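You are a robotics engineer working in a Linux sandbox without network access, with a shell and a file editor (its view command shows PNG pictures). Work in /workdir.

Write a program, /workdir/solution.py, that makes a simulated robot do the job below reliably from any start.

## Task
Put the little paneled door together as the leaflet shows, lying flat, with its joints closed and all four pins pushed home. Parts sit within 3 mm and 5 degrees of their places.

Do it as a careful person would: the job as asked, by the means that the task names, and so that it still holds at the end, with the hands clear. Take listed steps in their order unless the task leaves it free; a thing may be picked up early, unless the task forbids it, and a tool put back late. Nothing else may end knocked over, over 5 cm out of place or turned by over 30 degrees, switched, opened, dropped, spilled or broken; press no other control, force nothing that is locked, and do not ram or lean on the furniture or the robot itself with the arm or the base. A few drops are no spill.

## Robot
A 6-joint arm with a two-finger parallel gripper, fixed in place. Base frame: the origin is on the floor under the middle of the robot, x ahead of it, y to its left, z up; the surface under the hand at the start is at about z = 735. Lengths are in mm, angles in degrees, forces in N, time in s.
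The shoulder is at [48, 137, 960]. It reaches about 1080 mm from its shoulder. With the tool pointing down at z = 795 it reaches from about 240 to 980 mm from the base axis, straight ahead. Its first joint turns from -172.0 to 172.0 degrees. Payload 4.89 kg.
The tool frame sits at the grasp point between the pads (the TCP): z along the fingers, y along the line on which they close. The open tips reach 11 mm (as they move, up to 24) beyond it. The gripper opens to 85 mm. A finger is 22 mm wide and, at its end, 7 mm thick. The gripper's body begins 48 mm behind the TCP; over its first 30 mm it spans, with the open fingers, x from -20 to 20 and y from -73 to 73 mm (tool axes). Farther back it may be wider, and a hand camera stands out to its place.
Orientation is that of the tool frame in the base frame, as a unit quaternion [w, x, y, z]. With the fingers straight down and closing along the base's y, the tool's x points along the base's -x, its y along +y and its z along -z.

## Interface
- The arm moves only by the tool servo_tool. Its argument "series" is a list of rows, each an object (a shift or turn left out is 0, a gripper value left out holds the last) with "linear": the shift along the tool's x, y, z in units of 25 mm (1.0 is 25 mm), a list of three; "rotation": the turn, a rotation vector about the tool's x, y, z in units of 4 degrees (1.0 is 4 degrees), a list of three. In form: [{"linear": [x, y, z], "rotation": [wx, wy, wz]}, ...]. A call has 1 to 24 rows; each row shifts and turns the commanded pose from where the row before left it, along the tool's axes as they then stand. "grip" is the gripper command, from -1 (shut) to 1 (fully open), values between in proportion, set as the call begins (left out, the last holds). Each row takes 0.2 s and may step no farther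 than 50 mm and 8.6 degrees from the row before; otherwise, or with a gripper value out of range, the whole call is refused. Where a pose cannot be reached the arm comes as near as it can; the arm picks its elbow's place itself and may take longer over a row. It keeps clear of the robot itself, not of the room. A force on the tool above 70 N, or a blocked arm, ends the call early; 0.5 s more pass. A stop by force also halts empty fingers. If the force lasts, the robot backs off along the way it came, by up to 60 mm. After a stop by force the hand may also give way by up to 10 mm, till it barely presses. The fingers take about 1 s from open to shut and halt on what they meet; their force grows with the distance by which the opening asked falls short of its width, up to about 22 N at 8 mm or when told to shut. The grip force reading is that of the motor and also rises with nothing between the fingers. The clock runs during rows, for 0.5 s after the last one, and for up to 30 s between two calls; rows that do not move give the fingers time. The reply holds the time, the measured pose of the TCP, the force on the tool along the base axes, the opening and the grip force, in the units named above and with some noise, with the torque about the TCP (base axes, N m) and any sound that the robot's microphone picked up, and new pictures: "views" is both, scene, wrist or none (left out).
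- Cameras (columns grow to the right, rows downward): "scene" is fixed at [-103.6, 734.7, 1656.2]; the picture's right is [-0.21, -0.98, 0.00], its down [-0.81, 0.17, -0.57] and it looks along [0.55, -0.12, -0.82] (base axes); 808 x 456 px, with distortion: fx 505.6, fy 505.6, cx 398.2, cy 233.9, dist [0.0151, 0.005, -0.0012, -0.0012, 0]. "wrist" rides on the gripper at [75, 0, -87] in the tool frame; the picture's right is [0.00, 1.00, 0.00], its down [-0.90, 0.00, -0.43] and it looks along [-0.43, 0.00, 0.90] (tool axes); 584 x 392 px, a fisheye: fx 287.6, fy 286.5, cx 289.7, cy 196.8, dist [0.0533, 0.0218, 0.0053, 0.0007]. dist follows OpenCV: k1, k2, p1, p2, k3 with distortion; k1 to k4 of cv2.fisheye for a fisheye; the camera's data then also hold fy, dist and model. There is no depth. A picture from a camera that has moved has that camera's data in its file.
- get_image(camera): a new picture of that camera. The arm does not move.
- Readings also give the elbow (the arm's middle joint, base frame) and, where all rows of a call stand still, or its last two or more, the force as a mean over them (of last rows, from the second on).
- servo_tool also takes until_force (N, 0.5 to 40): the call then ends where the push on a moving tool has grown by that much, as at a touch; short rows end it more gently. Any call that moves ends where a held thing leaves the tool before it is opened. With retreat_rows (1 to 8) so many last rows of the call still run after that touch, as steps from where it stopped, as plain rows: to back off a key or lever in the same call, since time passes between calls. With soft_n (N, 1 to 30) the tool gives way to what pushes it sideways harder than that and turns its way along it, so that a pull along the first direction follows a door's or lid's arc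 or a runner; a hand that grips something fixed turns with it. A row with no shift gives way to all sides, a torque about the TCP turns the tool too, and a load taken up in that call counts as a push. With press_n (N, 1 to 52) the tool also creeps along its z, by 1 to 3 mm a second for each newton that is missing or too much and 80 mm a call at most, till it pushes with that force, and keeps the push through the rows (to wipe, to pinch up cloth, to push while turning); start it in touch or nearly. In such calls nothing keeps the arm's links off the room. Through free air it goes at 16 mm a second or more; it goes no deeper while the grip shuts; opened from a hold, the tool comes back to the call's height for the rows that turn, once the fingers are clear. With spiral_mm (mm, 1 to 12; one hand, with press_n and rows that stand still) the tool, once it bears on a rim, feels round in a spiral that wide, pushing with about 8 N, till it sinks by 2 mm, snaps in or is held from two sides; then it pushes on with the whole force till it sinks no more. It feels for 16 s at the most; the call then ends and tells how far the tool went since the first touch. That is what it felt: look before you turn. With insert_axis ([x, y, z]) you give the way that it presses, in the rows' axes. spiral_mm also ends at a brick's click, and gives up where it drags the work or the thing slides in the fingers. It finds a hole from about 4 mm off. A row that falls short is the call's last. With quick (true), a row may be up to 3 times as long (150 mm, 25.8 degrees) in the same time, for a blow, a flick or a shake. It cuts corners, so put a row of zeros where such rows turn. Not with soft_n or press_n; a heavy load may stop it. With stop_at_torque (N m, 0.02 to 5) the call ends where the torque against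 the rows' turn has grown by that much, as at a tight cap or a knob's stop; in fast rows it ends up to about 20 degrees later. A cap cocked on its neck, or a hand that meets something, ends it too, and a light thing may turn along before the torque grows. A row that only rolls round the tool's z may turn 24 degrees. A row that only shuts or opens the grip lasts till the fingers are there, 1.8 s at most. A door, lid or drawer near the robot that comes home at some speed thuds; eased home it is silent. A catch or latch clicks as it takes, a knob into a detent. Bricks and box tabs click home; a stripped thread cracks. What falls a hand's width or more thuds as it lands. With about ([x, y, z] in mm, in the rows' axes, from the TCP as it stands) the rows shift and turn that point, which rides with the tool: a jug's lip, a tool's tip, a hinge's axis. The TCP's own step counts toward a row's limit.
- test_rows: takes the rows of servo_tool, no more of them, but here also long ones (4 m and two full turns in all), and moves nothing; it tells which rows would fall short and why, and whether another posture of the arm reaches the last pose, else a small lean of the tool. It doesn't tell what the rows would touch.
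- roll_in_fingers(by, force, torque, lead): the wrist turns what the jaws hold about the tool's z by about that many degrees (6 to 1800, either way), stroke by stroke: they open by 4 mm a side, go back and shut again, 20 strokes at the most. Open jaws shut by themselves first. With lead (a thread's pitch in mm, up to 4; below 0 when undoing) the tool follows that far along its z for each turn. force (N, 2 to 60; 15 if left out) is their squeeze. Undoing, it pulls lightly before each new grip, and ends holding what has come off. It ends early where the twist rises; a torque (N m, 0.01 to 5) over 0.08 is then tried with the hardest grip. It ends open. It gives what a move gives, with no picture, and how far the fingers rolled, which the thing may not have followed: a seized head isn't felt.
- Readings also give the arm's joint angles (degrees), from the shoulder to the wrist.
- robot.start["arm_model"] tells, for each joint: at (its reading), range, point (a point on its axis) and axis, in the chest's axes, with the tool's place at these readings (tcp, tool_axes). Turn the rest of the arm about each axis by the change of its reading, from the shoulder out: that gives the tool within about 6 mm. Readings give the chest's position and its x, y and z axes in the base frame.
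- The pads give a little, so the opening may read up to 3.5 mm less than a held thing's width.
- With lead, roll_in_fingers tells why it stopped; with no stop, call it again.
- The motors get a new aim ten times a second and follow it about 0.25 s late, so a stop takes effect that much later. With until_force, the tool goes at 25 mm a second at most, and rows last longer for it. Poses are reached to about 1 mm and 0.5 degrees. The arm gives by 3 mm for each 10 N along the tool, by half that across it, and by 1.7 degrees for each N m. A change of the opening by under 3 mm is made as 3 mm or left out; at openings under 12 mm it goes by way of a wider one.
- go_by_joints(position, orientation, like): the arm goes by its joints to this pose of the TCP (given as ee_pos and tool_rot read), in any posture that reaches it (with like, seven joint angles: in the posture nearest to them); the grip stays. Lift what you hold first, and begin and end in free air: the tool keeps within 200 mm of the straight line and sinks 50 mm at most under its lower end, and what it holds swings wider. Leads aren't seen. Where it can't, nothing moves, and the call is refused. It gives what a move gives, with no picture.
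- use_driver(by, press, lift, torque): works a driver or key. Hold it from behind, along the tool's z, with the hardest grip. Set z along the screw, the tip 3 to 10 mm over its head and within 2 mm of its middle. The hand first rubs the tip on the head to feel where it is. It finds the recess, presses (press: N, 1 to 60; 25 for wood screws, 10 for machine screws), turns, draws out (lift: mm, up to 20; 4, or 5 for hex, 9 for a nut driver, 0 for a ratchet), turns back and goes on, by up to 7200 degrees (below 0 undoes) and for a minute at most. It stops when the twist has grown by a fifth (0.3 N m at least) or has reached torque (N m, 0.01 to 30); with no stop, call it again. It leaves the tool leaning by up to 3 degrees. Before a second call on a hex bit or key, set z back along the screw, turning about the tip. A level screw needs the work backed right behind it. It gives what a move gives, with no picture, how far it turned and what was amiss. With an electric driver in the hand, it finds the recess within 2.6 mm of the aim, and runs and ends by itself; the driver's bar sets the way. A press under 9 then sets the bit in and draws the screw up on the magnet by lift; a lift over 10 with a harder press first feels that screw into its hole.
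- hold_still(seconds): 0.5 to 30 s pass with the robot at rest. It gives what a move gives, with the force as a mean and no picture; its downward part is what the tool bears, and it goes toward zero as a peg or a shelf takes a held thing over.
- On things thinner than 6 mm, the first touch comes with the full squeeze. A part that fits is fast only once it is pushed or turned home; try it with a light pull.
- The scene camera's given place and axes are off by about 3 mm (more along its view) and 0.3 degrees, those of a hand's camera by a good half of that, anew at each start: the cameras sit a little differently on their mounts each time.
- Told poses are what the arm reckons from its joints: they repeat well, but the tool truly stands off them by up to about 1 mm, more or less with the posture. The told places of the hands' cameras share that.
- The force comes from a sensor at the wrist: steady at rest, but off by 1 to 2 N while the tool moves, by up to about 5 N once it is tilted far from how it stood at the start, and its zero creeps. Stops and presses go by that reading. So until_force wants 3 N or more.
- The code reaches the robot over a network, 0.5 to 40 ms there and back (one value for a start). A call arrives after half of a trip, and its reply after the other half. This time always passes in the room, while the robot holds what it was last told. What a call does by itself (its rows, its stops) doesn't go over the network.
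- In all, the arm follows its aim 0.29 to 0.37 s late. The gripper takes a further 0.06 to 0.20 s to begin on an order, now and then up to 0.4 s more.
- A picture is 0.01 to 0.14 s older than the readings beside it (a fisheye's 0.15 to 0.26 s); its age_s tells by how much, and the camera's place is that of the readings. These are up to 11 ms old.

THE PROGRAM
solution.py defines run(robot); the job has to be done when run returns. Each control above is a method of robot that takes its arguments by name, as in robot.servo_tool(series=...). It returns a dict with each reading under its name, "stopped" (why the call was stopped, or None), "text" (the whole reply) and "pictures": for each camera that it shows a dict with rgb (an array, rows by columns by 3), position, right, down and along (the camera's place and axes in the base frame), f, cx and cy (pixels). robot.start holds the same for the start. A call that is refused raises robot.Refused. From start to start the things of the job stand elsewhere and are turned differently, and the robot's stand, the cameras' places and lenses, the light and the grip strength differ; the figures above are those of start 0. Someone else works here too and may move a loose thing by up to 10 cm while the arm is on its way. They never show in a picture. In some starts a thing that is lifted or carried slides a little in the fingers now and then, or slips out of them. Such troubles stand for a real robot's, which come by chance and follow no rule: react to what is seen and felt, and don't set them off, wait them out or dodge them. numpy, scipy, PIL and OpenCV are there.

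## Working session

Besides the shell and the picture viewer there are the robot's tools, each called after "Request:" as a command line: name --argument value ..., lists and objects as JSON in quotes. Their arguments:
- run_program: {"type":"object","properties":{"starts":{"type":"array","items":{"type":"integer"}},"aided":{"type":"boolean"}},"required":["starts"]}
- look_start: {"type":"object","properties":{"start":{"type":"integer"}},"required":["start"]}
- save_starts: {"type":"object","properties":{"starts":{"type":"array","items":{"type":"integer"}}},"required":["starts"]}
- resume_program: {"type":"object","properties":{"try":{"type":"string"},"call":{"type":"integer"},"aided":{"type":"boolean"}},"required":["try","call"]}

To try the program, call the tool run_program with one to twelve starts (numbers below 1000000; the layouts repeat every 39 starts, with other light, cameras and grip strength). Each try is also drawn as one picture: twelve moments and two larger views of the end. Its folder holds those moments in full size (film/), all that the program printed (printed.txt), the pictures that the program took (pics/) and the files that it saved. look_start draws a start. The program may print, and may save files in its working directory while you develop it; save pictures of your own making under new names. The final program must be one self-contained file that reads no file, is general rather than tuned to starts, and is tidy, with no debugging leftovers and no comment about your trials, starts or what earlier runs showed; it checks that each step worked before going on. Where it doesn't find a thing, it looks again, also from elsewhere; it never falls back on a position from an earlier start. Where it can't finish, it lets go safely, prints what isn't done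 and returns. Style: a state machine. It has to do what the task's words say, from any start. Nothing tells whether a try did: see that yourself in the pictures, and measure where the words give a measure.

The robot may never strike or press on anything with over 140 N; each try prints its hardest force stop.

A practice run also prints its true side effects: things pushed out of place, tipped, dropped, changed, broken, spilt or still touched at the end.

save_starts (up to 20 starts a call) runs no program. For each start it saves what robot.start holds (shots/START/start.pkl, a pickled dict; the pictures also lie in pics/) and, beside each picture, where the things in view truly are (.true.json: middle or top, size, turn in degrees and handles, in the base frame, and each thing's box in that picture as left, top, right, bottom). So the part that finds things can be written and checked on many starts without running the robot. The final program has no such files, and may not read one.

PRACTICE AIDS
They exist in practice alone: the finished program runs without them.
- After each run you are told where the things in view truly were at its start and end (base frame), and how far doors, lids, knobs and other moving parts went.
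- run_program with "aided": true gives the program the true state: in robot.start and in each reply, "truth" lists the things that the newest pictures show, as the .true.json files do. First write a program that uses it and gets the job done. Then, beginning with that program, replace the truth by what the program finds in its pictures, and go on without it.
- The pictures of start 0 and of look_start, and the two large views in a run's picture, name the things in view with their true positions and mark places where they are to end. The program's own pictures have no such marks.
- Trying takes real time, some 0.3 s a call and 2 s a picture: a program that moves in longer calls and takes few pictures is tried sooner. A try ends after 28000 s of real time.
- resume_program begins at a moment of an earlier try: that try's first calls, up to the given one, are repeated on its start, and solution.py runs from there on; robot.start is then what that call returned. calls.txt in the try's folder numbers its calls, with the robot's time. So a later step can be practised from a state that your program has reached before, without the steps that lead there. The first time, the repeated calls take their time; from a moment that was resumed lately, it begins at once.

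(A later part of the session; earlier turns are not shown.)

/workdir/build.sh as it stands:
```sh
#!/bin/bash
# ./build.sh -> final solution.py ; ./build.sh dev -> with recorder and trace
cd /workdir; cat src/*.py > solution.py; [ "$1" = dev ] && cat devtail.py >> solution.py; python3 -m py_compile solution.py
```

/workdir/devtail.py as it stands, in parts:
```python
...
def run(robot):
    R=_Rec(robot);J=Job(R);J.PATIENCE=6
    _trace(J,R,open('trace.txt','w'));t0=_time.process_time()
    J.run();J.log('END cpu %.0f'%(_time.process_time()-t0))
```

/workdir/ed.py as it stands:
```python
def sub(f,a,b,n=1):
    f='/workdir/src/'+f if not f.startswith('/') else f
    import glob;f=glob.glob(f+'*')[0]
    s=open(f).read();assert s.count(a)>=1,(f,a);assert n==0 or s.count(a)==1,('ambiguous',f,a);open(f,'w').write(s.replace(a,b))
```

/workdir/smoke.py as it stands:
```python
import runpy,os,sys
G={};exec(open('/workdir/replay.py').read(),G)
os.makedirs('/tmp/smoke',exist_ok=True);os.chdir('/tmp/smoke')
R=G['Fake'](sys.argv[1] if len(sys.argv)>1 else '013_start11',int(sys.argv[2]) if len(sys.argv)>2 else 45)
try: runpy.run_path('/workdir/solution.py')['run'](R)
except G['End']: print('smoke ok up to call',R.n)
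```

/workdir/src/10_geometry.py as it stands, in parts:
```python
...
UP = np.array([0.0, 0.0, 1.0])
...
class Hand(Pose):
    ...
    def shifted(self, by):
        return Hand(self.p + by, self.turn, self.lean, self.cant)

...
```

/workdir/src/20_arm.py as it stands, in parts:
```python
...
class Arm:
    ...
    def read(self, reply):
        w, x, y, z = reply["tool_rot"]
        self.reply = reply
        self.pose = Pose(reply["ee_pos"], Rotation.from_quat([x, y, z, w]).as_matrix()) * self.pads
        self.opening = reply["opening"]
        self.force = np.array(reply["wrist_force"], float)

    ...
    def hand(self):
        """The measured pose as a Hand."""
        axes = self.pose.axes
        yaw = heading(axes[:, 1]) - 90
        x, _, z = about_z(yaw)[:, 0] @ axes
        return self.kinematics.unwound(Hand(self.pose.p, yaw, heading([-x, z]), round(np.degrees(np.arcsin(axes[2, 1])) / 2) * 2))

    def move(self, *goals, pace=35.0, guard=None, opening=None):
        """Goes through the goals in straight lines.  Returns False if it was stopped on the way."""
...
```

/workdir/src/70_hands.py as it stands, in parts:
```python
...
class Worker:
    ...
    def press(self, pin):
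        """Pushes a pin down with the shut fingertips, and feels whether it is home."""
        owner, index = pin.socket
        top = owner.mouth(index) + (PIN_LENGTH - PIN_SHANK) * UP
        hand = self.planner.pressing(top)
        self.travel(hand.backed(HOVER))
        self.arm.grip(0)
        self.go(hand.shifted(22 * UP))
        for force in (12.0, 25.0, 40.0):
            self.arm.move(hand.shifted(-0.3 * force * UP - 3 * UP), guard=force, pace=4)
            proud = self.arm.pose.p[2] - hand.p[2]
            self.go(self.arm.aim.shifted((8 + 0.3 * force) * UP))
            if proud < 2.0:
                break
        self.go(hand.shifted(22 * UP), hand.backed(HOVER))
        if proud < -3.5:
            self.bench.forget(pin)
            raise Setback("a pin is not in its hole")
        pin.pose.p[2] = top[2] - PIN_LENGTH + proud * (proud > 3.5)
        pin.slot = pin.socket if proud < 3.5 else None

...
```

```bash
cd /workdir; export OMP_NUM_THREADS=1 OPENBLAS_NUM_THREADS=1; cp -r src src_bak_027; python3 - <<'P'
exec(open('ed.py').read())
sub('70',"for force in (12.0, 25.0, 40.0):\n            self.arm.move(hand.shifted(-0.3 * force * UP - 3 * UP), guard=force, pace=4)",
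"for force in (18.0, 28.0, 40.0):\n            self.arm.move(hand.shifted(-(4 + 0.3 * force) * UP), guard=force, pace=4)")
P
sed -i 's/;J.PATIENCE=6//' devtail.py; ./build.sh dev; python3 smoke.py 026_start28 30 | tail -5; awk 'length>130{print FILENAME": "FNR": "length}' src/*.py
```

```text
smoke ok up to call 30
src/70_hands.py: 229: 131
```

Request:
run_program --starts '[39,42,44,47,48,51,52,53,55,56,57,58]'

```text
start 39: the program ran to its end; ended at 591 s after 311 calls; force stops 0; side effects: none; picture: runs/028_start39/film.png
truly, at the start (base frame, mm): knob stile middle [492.0, 579.0, 756.0], turned -138.0 degrees; drilled end rail middle [394.0, 835.0, 746.0], turned -43.0 degrees; drilled end rail middle [728.0, 526.0, 746.0], turned -10.0 degrees; double-grooved rail middle [612.0, 589.0, 746.0], turned -58.0 degrees; raised panel middle [284.0, 953.0, 746.0], turned 62.0 degrees; raised panel middle [552.0, 393.0, 746.0], turned 16.0 degrees; walnut pin middle [425.0, 610.0, 751.0], turned -23.0 degrees; walnut pin middle [241.0, 665.0, 751.0], turned 123.0 degrees; walnut pin middle [347.0, 642.0, 751.0], turned 156.0 degrees; walnut pin middle [323.0, 615.0, 751.0], turned -24.0 degrees; pin holder middle [233.0, 781.0, 750.0], turned -51.0 degrees
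truly, at the end (base frame, mm): knob stile middle [440.0, 673.0, 756.0], turned 128.0 degrees; drilled end rail middle [435.0, 784.0, 746.0], turned -52.0 degrees; drilled end rail middle [547.0, 643.0, 746.0], turned 128.0 degrees; double-grooved rail middle [491.0, 714.0, 746.0], turned -52.0 degrees; raised panel middle [464.0, 749.0, 746.0], turned -51.0 degrees; raised panel middle [519.0, 679.0, 746.0], turned -51.0 degrees; walnut pin middle [482.0, 821.0, 753.0], turned -42.0 degrees; walnut pin middle [499.0, 606.0, 753.0], turned 102.0 degrees; walnut pin middle [594.0, 680.0, 753.0], turned 135.0 degrees; walnut pin middle [388.0, 747.0, 753.0], turned -46.0 degrees; hinge stile middle [542.0, 754.0, 746.0], turned -51.0 degrees; pin holder middle [232.0, 780.0, 750.0], turned -51.0 degrees; leaflet middle [660.0, 885.0, 868.0], turned -50.0 degrees
truly, parts that move: brown mailer right inner wall turns from 90 (shut) to 0 (open) degrees: -0 at the start, -0 to -0 on the way, -0 at the end; brown mailer right wall top turns from 90 (shut) to 0 (open) degrees: -0 at the start, -0 to -0 on the way, -0 at the end; brown mailer right back ear turns from 90 (shut) to 0 (open) degrees: 0 at the start, 0 to 0 on the way, 0 at the end
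The door is put together.

start 42: the program ran to its end; ended at 645 s after 341 calls; force stops 0; side effects: none; picture: runs/028_start42/film.png
truly, at the start (base frame, mm): knob stile middle [325.0, 470.0, 756.0], turned 122.0 degrees; drilled end rail middle [296.0, 696.0, 746.0], turned -141.0 degrees; drilled end rail middle [658.0, 412.0, 746.0], turned 133.0 degrees; double-grooved rail middle [585.0, 467.0, 746.0], turned 159.0 degrees; raised panel middle [204.0, 839.0, 746.0], turned -152.0 degrees; raised panel middle [449.0, 536.0, 746.0], turned 130.0 degrees; walnut pin middle [346.0, 762.0, 751.0], turned 27.0 degrees; walnut pin middle [257.0, 638.0, 751.0], turned 42.0 degrees; walnut pin middle [39.0, 753.0, 751.0], turned -151.0 degrees; walnut pin middle [62.0, 778.0, 751.0], turned 86.0 degrees; pin holder middle [162.0, 710.0, 750.0], turned -51.0 degrees
truly, at the end (base frame, mm): knob stile middle [371.0, 600.0, 756.0], turned 128.0 degrees; drilled end rail middle [478.0, 571.0, 746.0], turned 129.0 degrees; drilled end rail middle [366.0, 711.0, 746.0], turned -51.0 degrees; double-grooved rail middle [422.0, 641.0, 746.0], turned 129.0 degrees; raised panel middle [395.0, 676.0, 746.0], turned 128.0 degrees; raised panel middle [450.0, 606.0, 746.0], turned 128.0 degrees; walnut pin middle [525.0, 608.0, 753.0], turned 0.0 degrees; walnut pin middle [413.0, 749.0, 753.0], turned 14.0 degrees; walnut pin middle [431.0, 533.0, 753.0], turned 173.0 degrees; walnut pin middle [320.0, 674.0, 753.0], turned 50.0 degrees; hinge stile middle [473.0, 682.0, 746.0], turned -51.0 degrees; pin holder middle [162.0, 710.0, 750.0], turned -52.0 degrees; leaflet middle [556.0, 848.0, 868.0], turned -53.0 degrees
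truly, parts that move: brown mailer right inner wall turns from 90 (shut) to 0 (open) degrees: -0 at the start, -0 to -0 on the way, -0 at the end; brown mailer right wall top turns from 90 (shut) to 0 (open) degrees: -0 at the start, -0 to -0 on the way, -0 at the end; brown mailer right front ear turns from 90 (shut) to 0 (open) degrees: -0 at the start, -0 to -0 on the way, -0 at the end; brown mailer right outer wall turns from 90 (shut) to 0 (open) degrees: -0 at the start, -0 to -0 on the way, -0 at the end
While sliding in the two panels: a move ended early (stopped in row 4: the held thing left the tool; the commanded pose is now the measured one).
The door is put together.

start 44: the program ran to its end; ended at 658 s after 338 calls; force stops 0; side effects: none; picture: runs/028_start44/film.png
truly, at the start (base frame, mm): knob stile middle [246.0, 524.0, 756.0], turned -67.0 degrees; drilled end rail middle [278.0, 783.0, 746.0], turned 160.0 degrees; drilled end rail middle [554.0, 406.0, 746.0], turned 130.0 degrees; double-grooved rail middle [415.0, 550.0, 746.0], turned -140.0 degrees; raised panel middle [209.0, 916.0, 746.0], turned 95.0 degrees; raised panel middle [415.0, 412.0, 746.0], turned -175.0 degrees; walnut pin middle [325.0, 672.0, 751.0], turned -112.0 degrees; walnut pin middle [84.0, 757.0, 751.0], turned 11.0 degrees; walnut pin middle [280.0, 671.0, 751.0], turned 147.0 degrees; walnut pin middle [111.0, 811.0, 751.0], turned 32.0 degrees; pin holder middle [126.0, 675.0, 750.0], turned -51.0 degrees; hinge stile middle [436.0, 646.0, 746.0], turned -51.0 degrees
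truly, at the end (base frame, mm): knob stile middle [336.0, 565.0, 756.0], turned 129.0 degrees; drilled end rail middle [330.0, 676.0, 746.0], turned -51.0 degrees; drilled end rail middle [443.0, 535.0, 746.0], turned 129.0 degrees; double-grooved rail middle [387.0, 606.0, 746.0], turned 129.0 degrees; raised panel middle [359.0, 642.0, 746.0], turned -51.0 degrees; raised panel middle [415.0, 572.0, 746.0], turned 129.0 degrees; walnut pin middle [489.0, 573.0, 753.0], turned -137.0 degrees; walnut pin middle [284.0, 638.0, 753.0], turned -25.0 degrees; walnut pin middle [377.0, 714.0, 753.0], turned 114.0 degrees; walnut pin middle [396.0, 497.0, 753.0], turned -5.0 degrees; hinge stile middle [437.0, 647.0, 746.0], turned -51.0 degrees; pin holder middle [127.0, 673.0, 750.0], turned -51.0 degrees; leaflet middle [547.0, 794.0, 868.0], turned -46.0 degrees
truly, parts that move: brown mailer right inner wall turns from 90 (shut) to 0 (open) degrees: -0 at the start, -0 to -0 on the way, -0 at the end; brown mailer right wall top turns from 90 (shut) to 0 (open) degrees: -0 at the start, -0 to -0 on the way, -0 at the end; brown mailer right outer wall turns from 90 (shut) to 0 (open) degrees: -0 at the start, -0 to -0 on the way, -0 at the end; brown mailer right front ear turns from 90 (shut) to 0 (open) degrees: -0 at the start, -0 to -0 on the way, -0 at the end; brown mailer right lid wing turns from 90 (shut) to 0 (open) degrees: 0 at the start, 0 to 0 on the way, 0 at the end; brown mailer lid turns from 90 (shut) to 0 (open) degrees: -0 at the start, -0 to -0 on the way, -0 at the end; brown mailer tuck flap turns from 90 (shut) to 0 (open) degrees: -0 at the start, -0 to -0 on the way, -0 at the end; brown mailer right back ear turns from 90 (shut) to 0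 (open) degrees: 0 at the start, 0 to 0 on the way, 0 at the end
While fitting the knob stile: the knob stile is not in the fingers.
The door is put together.

start 47: the program ran to its end; ended at 545 s after 292 calls; force stops 0; side effects: none; picture: runs/028_start47/film.png
truly, at the start (base frame, mm): knob stile middle [492.0, 506.0, 756.0], turned -128.0 degrees; drilled end rail middle [334.0, 843.0, 746.0], turned 59.0 degrees; drilled end rail middle [614.0, 311.0, 746.0], turned -51.0 degrees; double-grooved rail middle [636.0, 470.0, 746.0], turned -57.0 degrees; raised panel middle [385.0, 684.0, 746.0], turned -72.0 degrees; raised panel middle [509.0, 375.0, 746.0], turned -24.0 degrees; walnut pin middle [291.0, 630.0, 751.0], turned 44.0 degrees; walnut pin middle [388.0, 964.0, 751.0], turned -71.0 degrees; walnut pin middle [238.0, 786.0, 751.0], turned -151.0 degrees; walnut pin middle [198.0, 615.0, 751.0], turned -77.0 degrees; turned spacer middle [686.0, 157.0, 755.0], turned -51.0 degrees; turned spacer middle [652.0, 222.0, 755.0], turned -51.0 degrees; small drill bushing middle [763.0, 233.0, 757.0], turned -51.0 degrees; large drill bushing middle [737.0, 265.0, 757.0], turned -51.0 degrees; bushing holder middle [767.0, 263.0, 748.0], turned -51.0 degrees; small drill bushing middle [785.0, 276.0, 757.0], turned -51.0 degrees
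truly, at the end (base frame, mm): knob stile middle [442.0, 600.0, 756.0], turned 128.0 degrees; drilled end rail middle [437.0, 712.0, 746.0], turned -51.0 degrees; drilled end rail middle [548.0, 571.0, 746.0], turned 129.0 degrees; double-grooved rail middle [493.0, 641.0, 746.0], turned -51.0 degrees; raised panel middle [521.0, 607.0, 746.0], turned -51.0 degrees; raised panel middle [465.0, 677.0, 746.0], turned -51.0 degrees; walnut pin middle [596.0, 608.0, 753.0], turned 23.0 degrees; walnut pin middle [484.0, 749.0, 753.0], turned -98.0 degrees; walnut pin middle [390.0, 674.0, 753.0], turned 172.0 degrees; walnut pin middle [501.0, 533.0, 753.0], turned -98.0 degrees; hinge stile middle [543.0, 682.0, 746.0], turned -51.0 degrees; pin holder middle [233.0, 710.0, 750.0], turned -51.0 degrees; leaflet middle [638.0, 818.0, 868.0], turned -47.0 degrees
truly, parts that move: brown mailer right inner wall turns from 90 (shut) to 0 (open) degrees: -0 at the start, -0 to -0 on the way, -0 at the end; brown mailer right wall top turns from 90 (shut) to 0 (open) degrees: -0 at the start, -0 to -0 on the way, -0 at the end; brown mailer right outer wall turns from 90 (shut) to 0 (open) degrees: -0 at the start, -0 to -0 on the way, -0 at the end; brown mailer right lid wing turns from 90 (shut) to 0 (open) degrees: 0 at the start, 0 to 0 on the way, 0 at the end
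The door is put together.

start 48: the program ran to its end; ended at 624 s after 335 calls; force stops 0; side effects: none; picture: runs/028_start48/film.png
truly, at the start (base frame, mm): knob stile middle [370.0, 510.0, 756.0], turned 123.0 degrees; drilled end rail middle [490.0, 843.0, 746.0], turned -46.0 degrees; drilled end rail middle [745.0, 416.0, 746.0], turned -45.0 degrees; double-grooved rail middle [567.0, 547.0, 746.0], turned -143.0 degrees; raised panel middle [315.0, 863.0, 746.0], turned 41.0 degrees; raised panel middle [563.0, 400.0, 746.0], turned -65.0 degrees; walnut pin middle [187.0, 699.0, 751.0], turned 160.0 degrees; walnut pin middle [391.0, 391.0, 751.0], turned 56.0 degrees; walnut pin middle [445.0, 602.0, 751.0], turned -176.0 degrees; walnut pin middle [523.0, 778.0, 751.0], turned -70.0 degrees; pin holder middle [268.0, 675.0, 750.0], turned -51.0 degrees
truly, at the end (base frame, mm): knob stile middle [476.0, 566.0, 756.0], turned 128.0 degrees; drilled end rail middle [471.0, 677.0, 746.0], turned -52.0 degrees; drilled end rail middle [583.0, 536.0, 746.0], turned 128.0 degrees; double-grooved rail middle [527.0, 607.0, 746.0], turned 128.0 degrees; raised panel middle [501.0, 642.0, 746.0], turned -51.0 degrees; raised panel middle [555.0, 573.0, 746.0], turned -51.0 degrees; walnut pin middle [424.0, 640.0, 753.0], turned 108.0 degrees; walnut pin middle [536.0, 498.0, 753.0], turned 65.0 degrees; walnut pin middle [518.0, 714.0, 753.0], turned -175.0 degrees; walnut pin middle [630.0, 574.0, 753.0], turned -76.0 degrees; hinge stile middle [578.0, 647.0, 746.0], turned -51.0 degrees; pin holder middle [267.0, 675.0, 750.0], turned -51.0 degrees; leaflet middle [750.0, 741.0, 868.0], turned -48.0 degrees
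truly, parts that move: brown mailer right inner wall turns from 90 (shut) to 0 (open) degrees: -0 at the start, -0 to -0 on the way, -0 at the end; brown mailer right wall top turns from 90 (shut) to 0 (open) degrees: -0 at the start, -0 to -0 on the way, -0 at the end; brown mailer right lid wing turns from 90 (shut) to 0 (open) degrees: 0 at the start, 0 to 0 on the way, 0 at the end; brown mailer right back ear turns from 90 (shut) to 0 (open) degrees: 0 at the start, 0 to 0 on the way, 0 at the end; brown mailer right outer wall turns from 90 (shut) to 0 (open) degrees: -0 at the start, -0 to -0 on the way, -0 at the end
While fitting the three rails: the middle rail is not in the fingers.
While fitting the three rails: the end rail cannot be reached to push it in.
While fitting the three rails: the end rail cannot be reached to push it in.
The door is put together.

start 51: the program ran to its end; ended at 1860 s after 721 calls; force stops 0; side effects: none; picture: runs/028_start51/film.png
truly, at the start (base frame, mm): knob stile middle [467.0, 603.0, 756.0], turned 83.0 degrees; drilled end rail middle [424.0, 799.0, 746.0], turned -33.0 degrees; drilled end rail middle [697.0, 558.0, 746.0], turned 137.0 degrees; double-grooved rail middle [724.0, 396.0, 746.0], turned 127.0 degrees; raised panel middle [394.0, 964.0, 746.0], turned 138.0 degrees; raised panel middle [559.0, 423.0, 746.0], turned 177.0 degrees; walnut pin middle [418.0, 416.0, 751.0], turned 59.0 degrees; walnut pin middle [372.0, 858.0, 751.0], turned -35.0 degrees; walnut pin middle [226.0, 798.0, 751.0], turned -124.0 degrees; walnut pin middle [313.0, 964.0, 751.0], turned 33.0 degrees; turned spacer middle [688.0, 258.0, 755.0], turned -51.0 degrees; turned spacer middle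 [721.0, 192.0, 755.0], turned -51.0 degrees; large drill bushing middle [772.0, 301.0, 757.0], turned -51.0 degrees; small drill bushing middle [799.0, 268.0, 757.0], turned -51.0 degrees; medium drill bushing middle [794.0, 345.0, 757.0], turned -51.0 degrees; bushing holder middle [803.0, 298.0, 748.0], turned -51.0 degrees
truly, at the end (base frame, mm): knob stile middle [475.0, 634.0, 756.0], turned 130.0 degrees; drilled end rail middle [472.0, 747.0, 746.0], turned -51.0 degrees; drilled end rail middle [584.0, 606.0, 746.0], turned 128.0 degrees; double-grooved rail middle [528.0, 677.0, 746.0], turned 128.0 degrees; raised panel middle [501.0, 712.0, 746.0], turned 129.0 degrees; raised panel middle [557.0, 642.0, 746.0], turned 128.0 degrees; walnut pin middle [631.0, 643.0, 753.0], turned 93.0 degrees; walnut pin middle [519.0, 784.0, 753.0], turned -57.0 degrees; walnut pin middle [433.0, 703.0, 764.0], turned -38.0 degrees; walnut pin middle [313.0, 964.0, 751.0], turned 33.0 degrees; hinge stile middle [579.0, 717.0, 746.0], turned -51.0 degrees; pin holder middle [268.0, 745.0, 750.0], turned -51.0 degrees; leaflet middle [739.0, 845.0, 868.0], turned -51.0 degrees
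truly, parts that move: brown mailer right inner wall turns from 90 (shut) to 0 (open) degrees: -0 at the start, -0 to -0 on the way, -0 at the end; brown mailer right wall top turns from 90 (shut) to 0 (open) degrees: -0 at the start, -0 to -0 on the way, -0 at the end; brown mailer right lid wing turns from 90 (shut) to 0 (open) degrees: 0 at the start, 0 to 0 on the way, 0 at the end; brown mailer right outer wall turns from 90 (shut) to 0 (open) degrees: -0 at the start, -0 to -0 on the way, -0 at the end; brown mailer right front ear turns from 90 (shut) to 0 (open) degrees: -0 at the start, -0 to -0 on the way, -0 at the end; brown mailer right back ear turns from 90 (shut) to 0 (open) degrees: 0 at the start, 0 to 0 on the way, 0 at the end
While pinning the hinge side: a move ended early (stopped in row 14: the held thing left the tool; the commanded pose is now the measured one).
While pinning the knob side: a move ended early (stopped in row 7: the held thing left the tool; the commanded pose is now the measured one).
While pinning the knob side: the pin is not where it was.
While fitting the knob stile: there is no way to move the pin.
While fitting the knob stile: there is no way to move the pin.
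While fitting the knob stile: there is no way to move the pin.
While fitting the knob stile: there is no way to move the pin.
While fitting the knob stile: there is no way to move the pin.
While fitting the knob stile: there is no way to move the pin.
While fitting the knob stile: there is no way to move the pin.
While fitting the knob stile: there is no way to move the pin.
Not done: knob stile, pin, pin

start 52: the program ran to its end; ended at 566 s after 303 calls; force stops 0; side effects: none; picture: runs/028_start52/film.png
truly, at the start (base frame, mm): knob stile middle [440.0, 532.0, 756.0], turned -138.0 degrees; drilled end rail middle [425.0, 740.0, 746.0], turned -35.0 degrees; drilled end rail middle [649.0, 412.0, 746.0], turned 60.0 degrees; double-grooved rail middle [511.0, 465.0, 746.0], turned 151.0 degrees; raised panel middle [257.0, 830.0, 746.0], turned -11.0 degrees; raised panel middle [546.0, 310.0, 746.0], turned 117.0 degrees; walnut pin middle [343.0, 578.0, 751.0], turned -101.0 degrees; walnut pin middle [405.0, 623.0, 751.0], turned -1.0 degrees; walnut pin middle [299.0, 612.0, 751.0], turned -155.0 degrees; walnut pin middle [319.0, 724.0, 751.0], turned -48.0 degrees; turned spacer middle [688.0, 187.0, 755.0], turned -51.0 degrees; turned spacer middle [721.0, 121.0, 755.0], turned -51.0 degrees; large drill bushing middle [772.0, 230.0, 757.0], turned -51.0 degrees; small drill bushing middle [799.0, 197.0, 757.0], turned -51.0 degrees; medium drill bushing middle [794.0, 274.0, 757.0], turned -51.0 degrees; bushing holder middle [803.0, 227.0, 748.0], turned -51.0 degrees
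truly, at the end (base frame, mm): knob stile middle [477.0, 565.0, 756.0], turned 129.0 degrees; drilled end rail middle [472.0, 676.0, 746.0], turned -52.0 degrees; drilled end rail middle [584.0, 535.0, 746.0], turned 129.0 degrees; double-grooved rail middle [528.0, 606.0, 746.0], turned 129.0 degrees; raised panel middle [502.0, 641.0, 746.0], turned -52.0 degrees; raised panel middle [557.0, 571.0, 746.0], turned 128.0 degrees; walnut pin middle [632.0, 573.0, 753.0], turned -107.0 degrees; walnut pin middle [537.0, 498.0, 753.0], turned 2.0 degrees; walnut pin middle [424.0, 638.0, 753.0], turned 139.0 degrees; walnut pin middle [520.0, 713.0, 753.0], turned -68.0 degrees; hinge stile middle [579.0, 646.0, 746.0], turned -51.0 degrees; pin holder middle [268.0, 674.0, 750.0], turned -51.0 degrees; leaflet middle [699.0, 793.0, 868.0], turned -52.0 degrees
truly, parts that move: brown mailer right inner wall turns from 90 (shut) to 0 (open) degrees: -0 at the start, -0 to -0 on the way, -0 at the end; brown mailer right wall top turns from 90 (shut) to 0 (open) degrees: -0 at the start, -0 to -0 on the way, -0 at the end; brown mailer right front ear turns from 90 (shut) to 0 (open) degrees: -0 at the start, -0 to -0 on the way, -0 at the end; brown mailer right outer wall turns from 90 (shut) to 0 (open) degrees: -0 at the start, -0 to -0 on the way, -0 at the end
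The door is put together.

start 53: the program ran to its end; ended at 506 s after 284 calls; force stops 0; side effects: none; picture: runs/028_start53/film.png
truly, at the start (base frame, mm): knob stile middle [574.0, 420.0, 756.0], turned -154.0 degrees; drilled end rail middle [491.0, 887.0, 746.0], turned -59.0 degrees; drilled end rail middle [844.0, 305.0, 746.0], turned 139.0 degrees; double-grooved rail middle [766.0, 421.0, 746.0], turned -76.0 degrees; raised panel middle [506.0, 701.0, 746.0], turned -174.0 degrees; raised panel middle [716.0, 230.0, 746.0], turned -44.0 degrees; walnut pin middle [380.0, 493.0, 751.0], turned -113.0 degrees; walnut pin middle [421.0, 767.0, 751.0], turned 48.0 degrees; walnut pin middle [328.0, 740.0, 751.0], turned -4.0 degrees; walnut pin middle [387.0, 731.0, 751.0], turned 151.0 degrees; turned spacer middle [794.0, 152.0, 755.0], turned -51.0 degrees; turned spacer middle [827.0, 86.0, 755.0], turned -51.0 degrees; large drill bushing middle [879.0, 195.0, 757.0], turned -51.0 degrees; small drill bushing middle [905.0, 162.0, 757.0], turned -51.0 degrees; medium drill bushing middle [900.0, 239.0, 757.0], turned -51.0 degrees; bushing holder middle [909.0, 192.0, 748.0], turned -51.0 degrees
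truly, at the end (base frame, mm): knob stile middle [583.0, 530.0, 756.0], turned 129.0 degrees; drilled end rail middle [577.0, 642.0, 746.0], turned -51.0 degrees; drilled end rail middle [689.0, 501.0, 746.0], turned 129.0 degrees; double-grooved rail middle [633.0, 572.0, 746.0], turned -51.0 degrees; raised panel middle [606.0, 608.0, 746.0], turned 129.0 degrees; raised panel middle [662.0, 537.0, 746.0], turned -51.0 degrees; walnut pin middle [736.0, 539.0, 753.0], turned -145.0 degrees; walnut pin middle [624.0, 680.0, 753.0], turned 26.0 degrees; walnut pin middle [643.0, 463.0, 753.0], turned -26.0 degrees; walnut pin middle [530.0, 604.0, 753.0], turned 130.0 degrees; hinge stile middle [683.0, 613.0, 746.0], turned -51.0 degrees; pin holder middle [374.0, 639.0, 750.0], turned -51.0 degrees; leaflet middle [804.0, 732.0, 868.0], turned -52.0 degrees
truly, parts that move: brown mailer right inner wall turns from 90 (shut) to 0 (open) degrees: -0 at the start, -0 to -0 on the way, -0 at the end; brown mailer right wall top turns from 90 (shut) to 0 (open) degrees: -0 at the start, -0 to -0 on the way, -0 at the end; brown mailer right lid wing turns from 90 (shut) to 0 (open) degrees: 0 at the start, 0 to 0 on the way, 0 at the end; brown mailer right back ear turns from 90 (shut) to 0 (open) degrees: 0 at the start, 0 to 0 on the way, 0 at the end; brown mailer right outer wall turns from 90 (shut) to 0 (open) degrees: -0 at the start, -0 to -0 on the way, -0 at the end
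The door is put together.

start 55: the program ran to its end; ended at 638 s after 328 calls; force stops 0; side effects: none; picture: runs/028_start55/film.png
truly, at the start (base frame, mm): knob stile middle [266.0, 465.0, 756.0], turned 133.0 degrees; drilled end rail middle [362.0, 549.0, 746.0], turned -13.0 degrees; drilled end rail middle [651.0, 400.0, 746.0], turned 130.0 degrees; double-grooved rail middle [557.0, 492.0, 746.0], turned -34.0 degrees; raised panel middle [163.0, 868.0, 746.0], turned -71.0 degrees; raised panel middle [436.0, 290.0, 746.0], turned 126.0 degrees; walnut pin middle [335.0, 771.0, 751.0], turned 144.0 degrees; walnut pin middle [218.0, 692.0, 751.0], turned 1.0 degrees; walnut pin middle [233.0, 794.0, 751.0], turned 105.0 degrees; walnut pin middle [286.0, 741.0, 751.0], turned -98.0 degrees; turned spacer middle [546.0, 187.0, 755.0], turned -51.0 degrees; hinge stile middle [436.0, 646.0, 746.0], turned -51.0 degrees; large drill bushing middle [631.0, 230.0, 757.0], turned -51.0 degrees; medium drill bushing middle [652.0, 274.0, 757.0], turned -51.0 degrees; turned spacer middle [580.0, 121.0, 755.0], turned -51.0 degrees; small drill bushing middle [657.0, 197.0, 757.0], turned -51.0 degrees
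truly, at the end (base frame, mm): knob stile middle [335.0, 567.0, 756.0], turned 129.0 degrees; drilled end rail middle [330.0, 677.0, 746.0], turned -52.0 degrees; drilled end rail middle [442.0, 536.0, 746.0], turned 129.0 degrees; double-grooved rail middle [386.0, 607.0, 746.0], turned -52.0 degrees; raised panel middle [359.0, 642.0, 746.0], turned -52.0 degrees; raised panel middle [414.0, 573.0, 746.0], turned 129.0 degrees; walnut pin middle [489.0, 574.0, 753.0], turned 122.0 degrees; walnut pin middle [283.0, 640.0, 753.0], turned -20.0 degrees; walnut pin middle [395.0, 499.0, 753.0], turned 71.0 degrees; walnut pin middle [376.0, 714.0, 753.0], turned -120.0 degrees; hinge stile middle [437.0, 647.0, 746.0], turned -51.0 degrees; pin holder middle [126.0, 675.0, 750.0], turned -51.0 degrees; leaflet middle [524.0, 819.0, 868.0], turned -50.0 degrees
truly, parts that move: brown mailer right inner wall turns from 90 (shut) to 0 (open) degrees: -0 at the start, -0 to -0 on the way, -0 at the end; brown mailer right lid wing turns from 90 (shut) to 0 (open) degrees: 0 at the start, 0 to 0 on the way, 0 at the end; brown mailer right wall top turns from 90 (shut) to 0 (open) degrees: -0 at the start, -0 to -0 on the way, -0 at the end; brown mailer right back ear turns from 90 (shut) to 0 (open) degrees: 0 at the start, 0 to 0 on the way, 0 at the end
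While fitting the three rails: a move ended early (stopped in row 4: the force on the tool changed by as much as was asked; the commanded pose now lies on the row's line, as far along as the tool got).
While sliding in the two panels: the knob stile is not in the fingers.
While pinning the knob side: a move ended early (stopped in row 4: the held thing left the tool; the commanded pose is now the measured one).
The door is put together.

start 56: the program ran to its end; ended at 669 s after 360 calls; force stops 0; side effects: none; picture: runs/028_start56/film.png
truly, at the start (base frame, mm): knob stile middle [444.0, 609.0, 756.0], turned 135.0 degrees; drilled end rail middle [353.0, 779.0, 746.0], turned -59.0 degrees; drilled end rail middle [641.0, 476.0, 746.0], turned 66.0 degrees; double-grooved rail middle [296.0, 593.0, 746.0], turned -21.0 degrees; raised panel middle [330.0, 928.0, 746.0], turned -31.0 degrees; raised panel middle [397.0, 516.0, 746.0], turned 137.0 degrees; walnut pin middle [255.0, 873.0, 751.0], turned 26.0 degrees; walnut pin middle [120.0, 764.0, 751.0], turned 9.0 degrees; walnut pin middle [516.0, 479.0, 751.0], turned -99.0 degrees; walnut pin middle [224.0, 836.0, 751.0], turned 113.0 degrees; pin holder middle [233.0, 710.0, 750.0], turned -51.0 degrees
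truly, at the end (base frame, mm): knob stile middle [442.0, 599.0, 756.0], turned 128.0 degrees; drilled end rail middle [437.0, 711.0, 746.0], turned -51.0 degrees; drilled end rail middle [549.0, 570.0, 746.0], turned 129.0 degrees; double-grooved rail middle [493.0, 640.0, 746.0], turned -51.0 degrees; raised panel middle [466.0, 676.0, 746.0], turned -51.0 degrees; raised panel middle [522.0, 606.0, 746.0], turned 129.0 degrees; walnut pin middle [484.0, 748.0, 753.0], turned -13.0 degrees; walnut pin middle [502.0, 532.0, 753.0], turned -27.0 degrees; walnut pin middle [596.0, 608.0, 753.0], turned -107.0 degrees; walnut pin middle [391.0, 673.0, 753.0], turned 75.0 degrees; hinge stile middle [544.0, 681.0, 746.0], turned -51.0 degrees; pin holder middle [235.0, 709.0, 750.0], turned -53.0 degrees; leaflet middle [651.0, 824.0, 868.0], turned -54.0 degrees
truly, parts that move: brown mailer right inner wall turns from 90 (shut) to 0 (open) degrees: -0 at the start, -0 to -0 on the way, -0 at the end; brown mailer right wall top turns from 90 (shut) to 0 (open) degrees: -0 at the start, -0 to -0 on the way, -0 at the end; brown mailer right outer wall turns from 90 (shut) to 0 (open) degrees: -0 at the start, -0 to -0 on the way, -0 at the end; brown mailer right front ear turns from 90 (shut) to 0 (open) degrees: -0 at the start, -0 to -0 on the way, -0 at the end; brown mailer right back ear turns from 90 (shut) to 0 (open) degrees: 0 at the start, 0 to 0 on the way, 0 at the end; brown mailer right lid wing turns from 90 (shut) to 0 (open) degrees: 0 at the start, 0 to 0 on the way, 0 at the end
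While fitting the three rails: a move ended early (stopped in row 4: the held thing left the tool; the commanded pose is now the measured one).
While sliding in the two panels: a move ended early (stopped in row 7: the held thing left the tool; the commanded pose is now the measured one).
The door is put together.

start 57: the program ran to its end; ended at 700 s after 383 calls; force stops 0; side effects: none; picture: runs/028_start57/film.png
truly, at the start (base frame, mm): knob stile middle [609.0, 459.0, 756.0], turned -145.0 degrees; drilled end rail middle [516.0, 603.0, 746.0], turned -32.0 degrees; drilled end rail middle [838.0, 324.0, 746.0], turned -45.0 degrees; double-grooved rail middle [786.0, 462.0, 746.0], turned -32.0 degrees; raised panel middle [550.0, 778.0, 746.0], turned -35.0 degrees; raised panel middle [629.0, 343.0, 746.0], turned 128.0 degrees; walnut pin middle [433.0, 520.0, 751.0], turned -105.0 degrees; walnut pin middle [561.0, 558.0, 751.0], turned 63.0 degrees; walnut pin middle [336.0, 569.0, 751.0], turned -55.0 degrees; walnut pin middle [511.0, 477.0, 751.0], turned 63.0 degrees; pin holder middle [374.0, 639.0, 750.0], turned -51.0 degrees
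truly, at the end (base frame, mm): knob stile middle [583.0, 530.0, 756.0], turned 128.0 degrees; drilled end rail middle [578.0, 641.0, 746.0], turned -52.0 degrees; drilled end rail middle [690.0, 500.0, 746.0], turned 129.0 degrees; double-grooved rail middle [634.0, 571.0, 746.0], turned -51.0 degrees; raised panel middle [607.0, 606.0, 746.0], turned -51.0 degrees; raised panel middle [662.0, 536.0, 746.0], turned 129.0 degrees; walnut pin middle [531.0, 604.0, 753.0], turned -18.0 degrees; walnut pin middle [624.0, 679.0, 753.0], turned 50.0 degrees; walnut pin middle [642.0, 462.0, 753.0], turned -61.0 degrees; walnut pin middle [737.0, 538.0, 753.0], turned 71.0 degrees; hinge stile middle [685.0, 611.0, 746.0], turned -52.0 degrees; pin holder middle [374.0, 639.0, 750.0], turned -52.0 degrees; leaflet middle [920.0, 636.0, 868.0], turned -51.0 degrees
truly, parts that move: brown mailer right inner wall turns from 90 (shut) to 0 (open) degrees: -0 at the start, -0 to -0 on the way, -0 at the end; brown mailer right wall top turns from 90 (shut) to 0 (open) degrees: -0 at the start, -0 to -0 on the way, -0 at the end
While fitting the three rails: a move ended early (stopped in row 12: the held thing left the tool; the commanded pose is now the measured one).
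While pinning the knob side: a move ended early (stopped in row 21: the held thing left the tool; the commanded pose is now the measured one).
The door is put together.

start 58: the program ran to its end; ended at 620 s after 324 calls; force stops 0; side effects: none; picture: runs/028_start58/film.png
truly, at the start (base frame, mm): knob stile middle [374.0, 424.0, 756.0], turned 130.0 degrees; drilled end rail middle [490.0, 764.0, 746.0], turned -44.0 degrees; drilled end rail middle [731.0, 298.0, 746.0], turned 166.0 degrees; double-grooved rail middle [560.0, 376.0, 746.0], turned -39.0 degrees; raised panel middle [283.0, 783.0, 746.0], turned -15.0 degrees; raised panel middle [569.0, 236.0, 746.0], turned -7.0 degrees; walnut pin middle [404.0, 686.0, 751.0], turned -131.0 degrees; walnut pin middle [499.0, 530.0, 751.0], turned -116.0 degrees; walnut pin middle [395.0, 757.0, 751.0], turned -172.0 degrees; walnut pin middle [492.0, 386.0, 751.0], turned -26.0 degrees; turned spacer middle [688.0, 116.0, 755.0], turned -51.0 degrees; large drill bushing middle [772.0, 159.0, 757.0], turned -51.0 degrees; medium drill bushing middle [794.0, 203.0, 757.0], turned -51.0 degrees; turned spacer middle [721.0, 50.0, 755.0], turned -51.0 degrees; small drill bushing middle [799.0, 126.0, 757.0], turned -51.0 degrees; small drill bushing middle [820.0, 170.0, 757.0], turned -52.0 degrees
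truly, at the end (base frame, mm): knob stile middle [477.0, 495.0, 756.0], turned 129.0 degrees; drilled end rail middle [472.0, 606.0, 746.0], turned -51.0 degrees; drilled end rail middle [584.0, 465.0, 746.0], turned 128.0 degrees; double-grooved rail middle [528.0, 536.0, 746.0], turned -52.0 degrees; raised panel middle [501.0, 571.0, 746.0], turned -52.0 degrees; raised panel middle [557.0, 501.0, 746.0], turned -51.0 degrees; walnut pin middle [631.0, 503.0, 753.0], turned -153.0 degrees; walnut pin middle [537.0, 428.0, 753.0], turned -114.0 degrees; walnut pin middle [519.0, 643.0, 753.0], turned 166.0 degrees; walnut pin middle [425.0, 569.0, 753.0], turned -8.0 degrees; hinge stile middle [579.0, 576.0, 746.0], turned -51.0 degrees; pin holder middle [267.0, 604.0, 750.0], turned -51.0 degrees; leaflet middle [753.0, 616.0, 868.0], turned -46.0 degrees
truly, parts that move: brown mailer right inner wall turns from 90 (shut) to 0 (open) degrees: -0 at the start, -0 to -0 on the way, -0 at the end; brown mailer right wall top turns from 90 (shut) to 0 (open) degrees: -0 at the start, -0 to -0 on the way, -0 at the end; brown mailer right lid wing turns from 90 (shut) to 0 (open) degrees: 0 at the start, 0 to 0 on the way, 0 at the end; brown mailer right outer wall turns from 90 (shut) to 0 (open) degrees: -0 at the start, -0 to -0 on the way, -0 at the end; brown mailer right back ear turns from 90 (shut) to 0 (open) degrees: 0 at the start, 0 to 0 on the way, 0 at the end
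While sliding in the two panels: a move ended early (stopped in row 10: the held thing left the tool; the commanded pose is now the measured one).
The door is put together.
```

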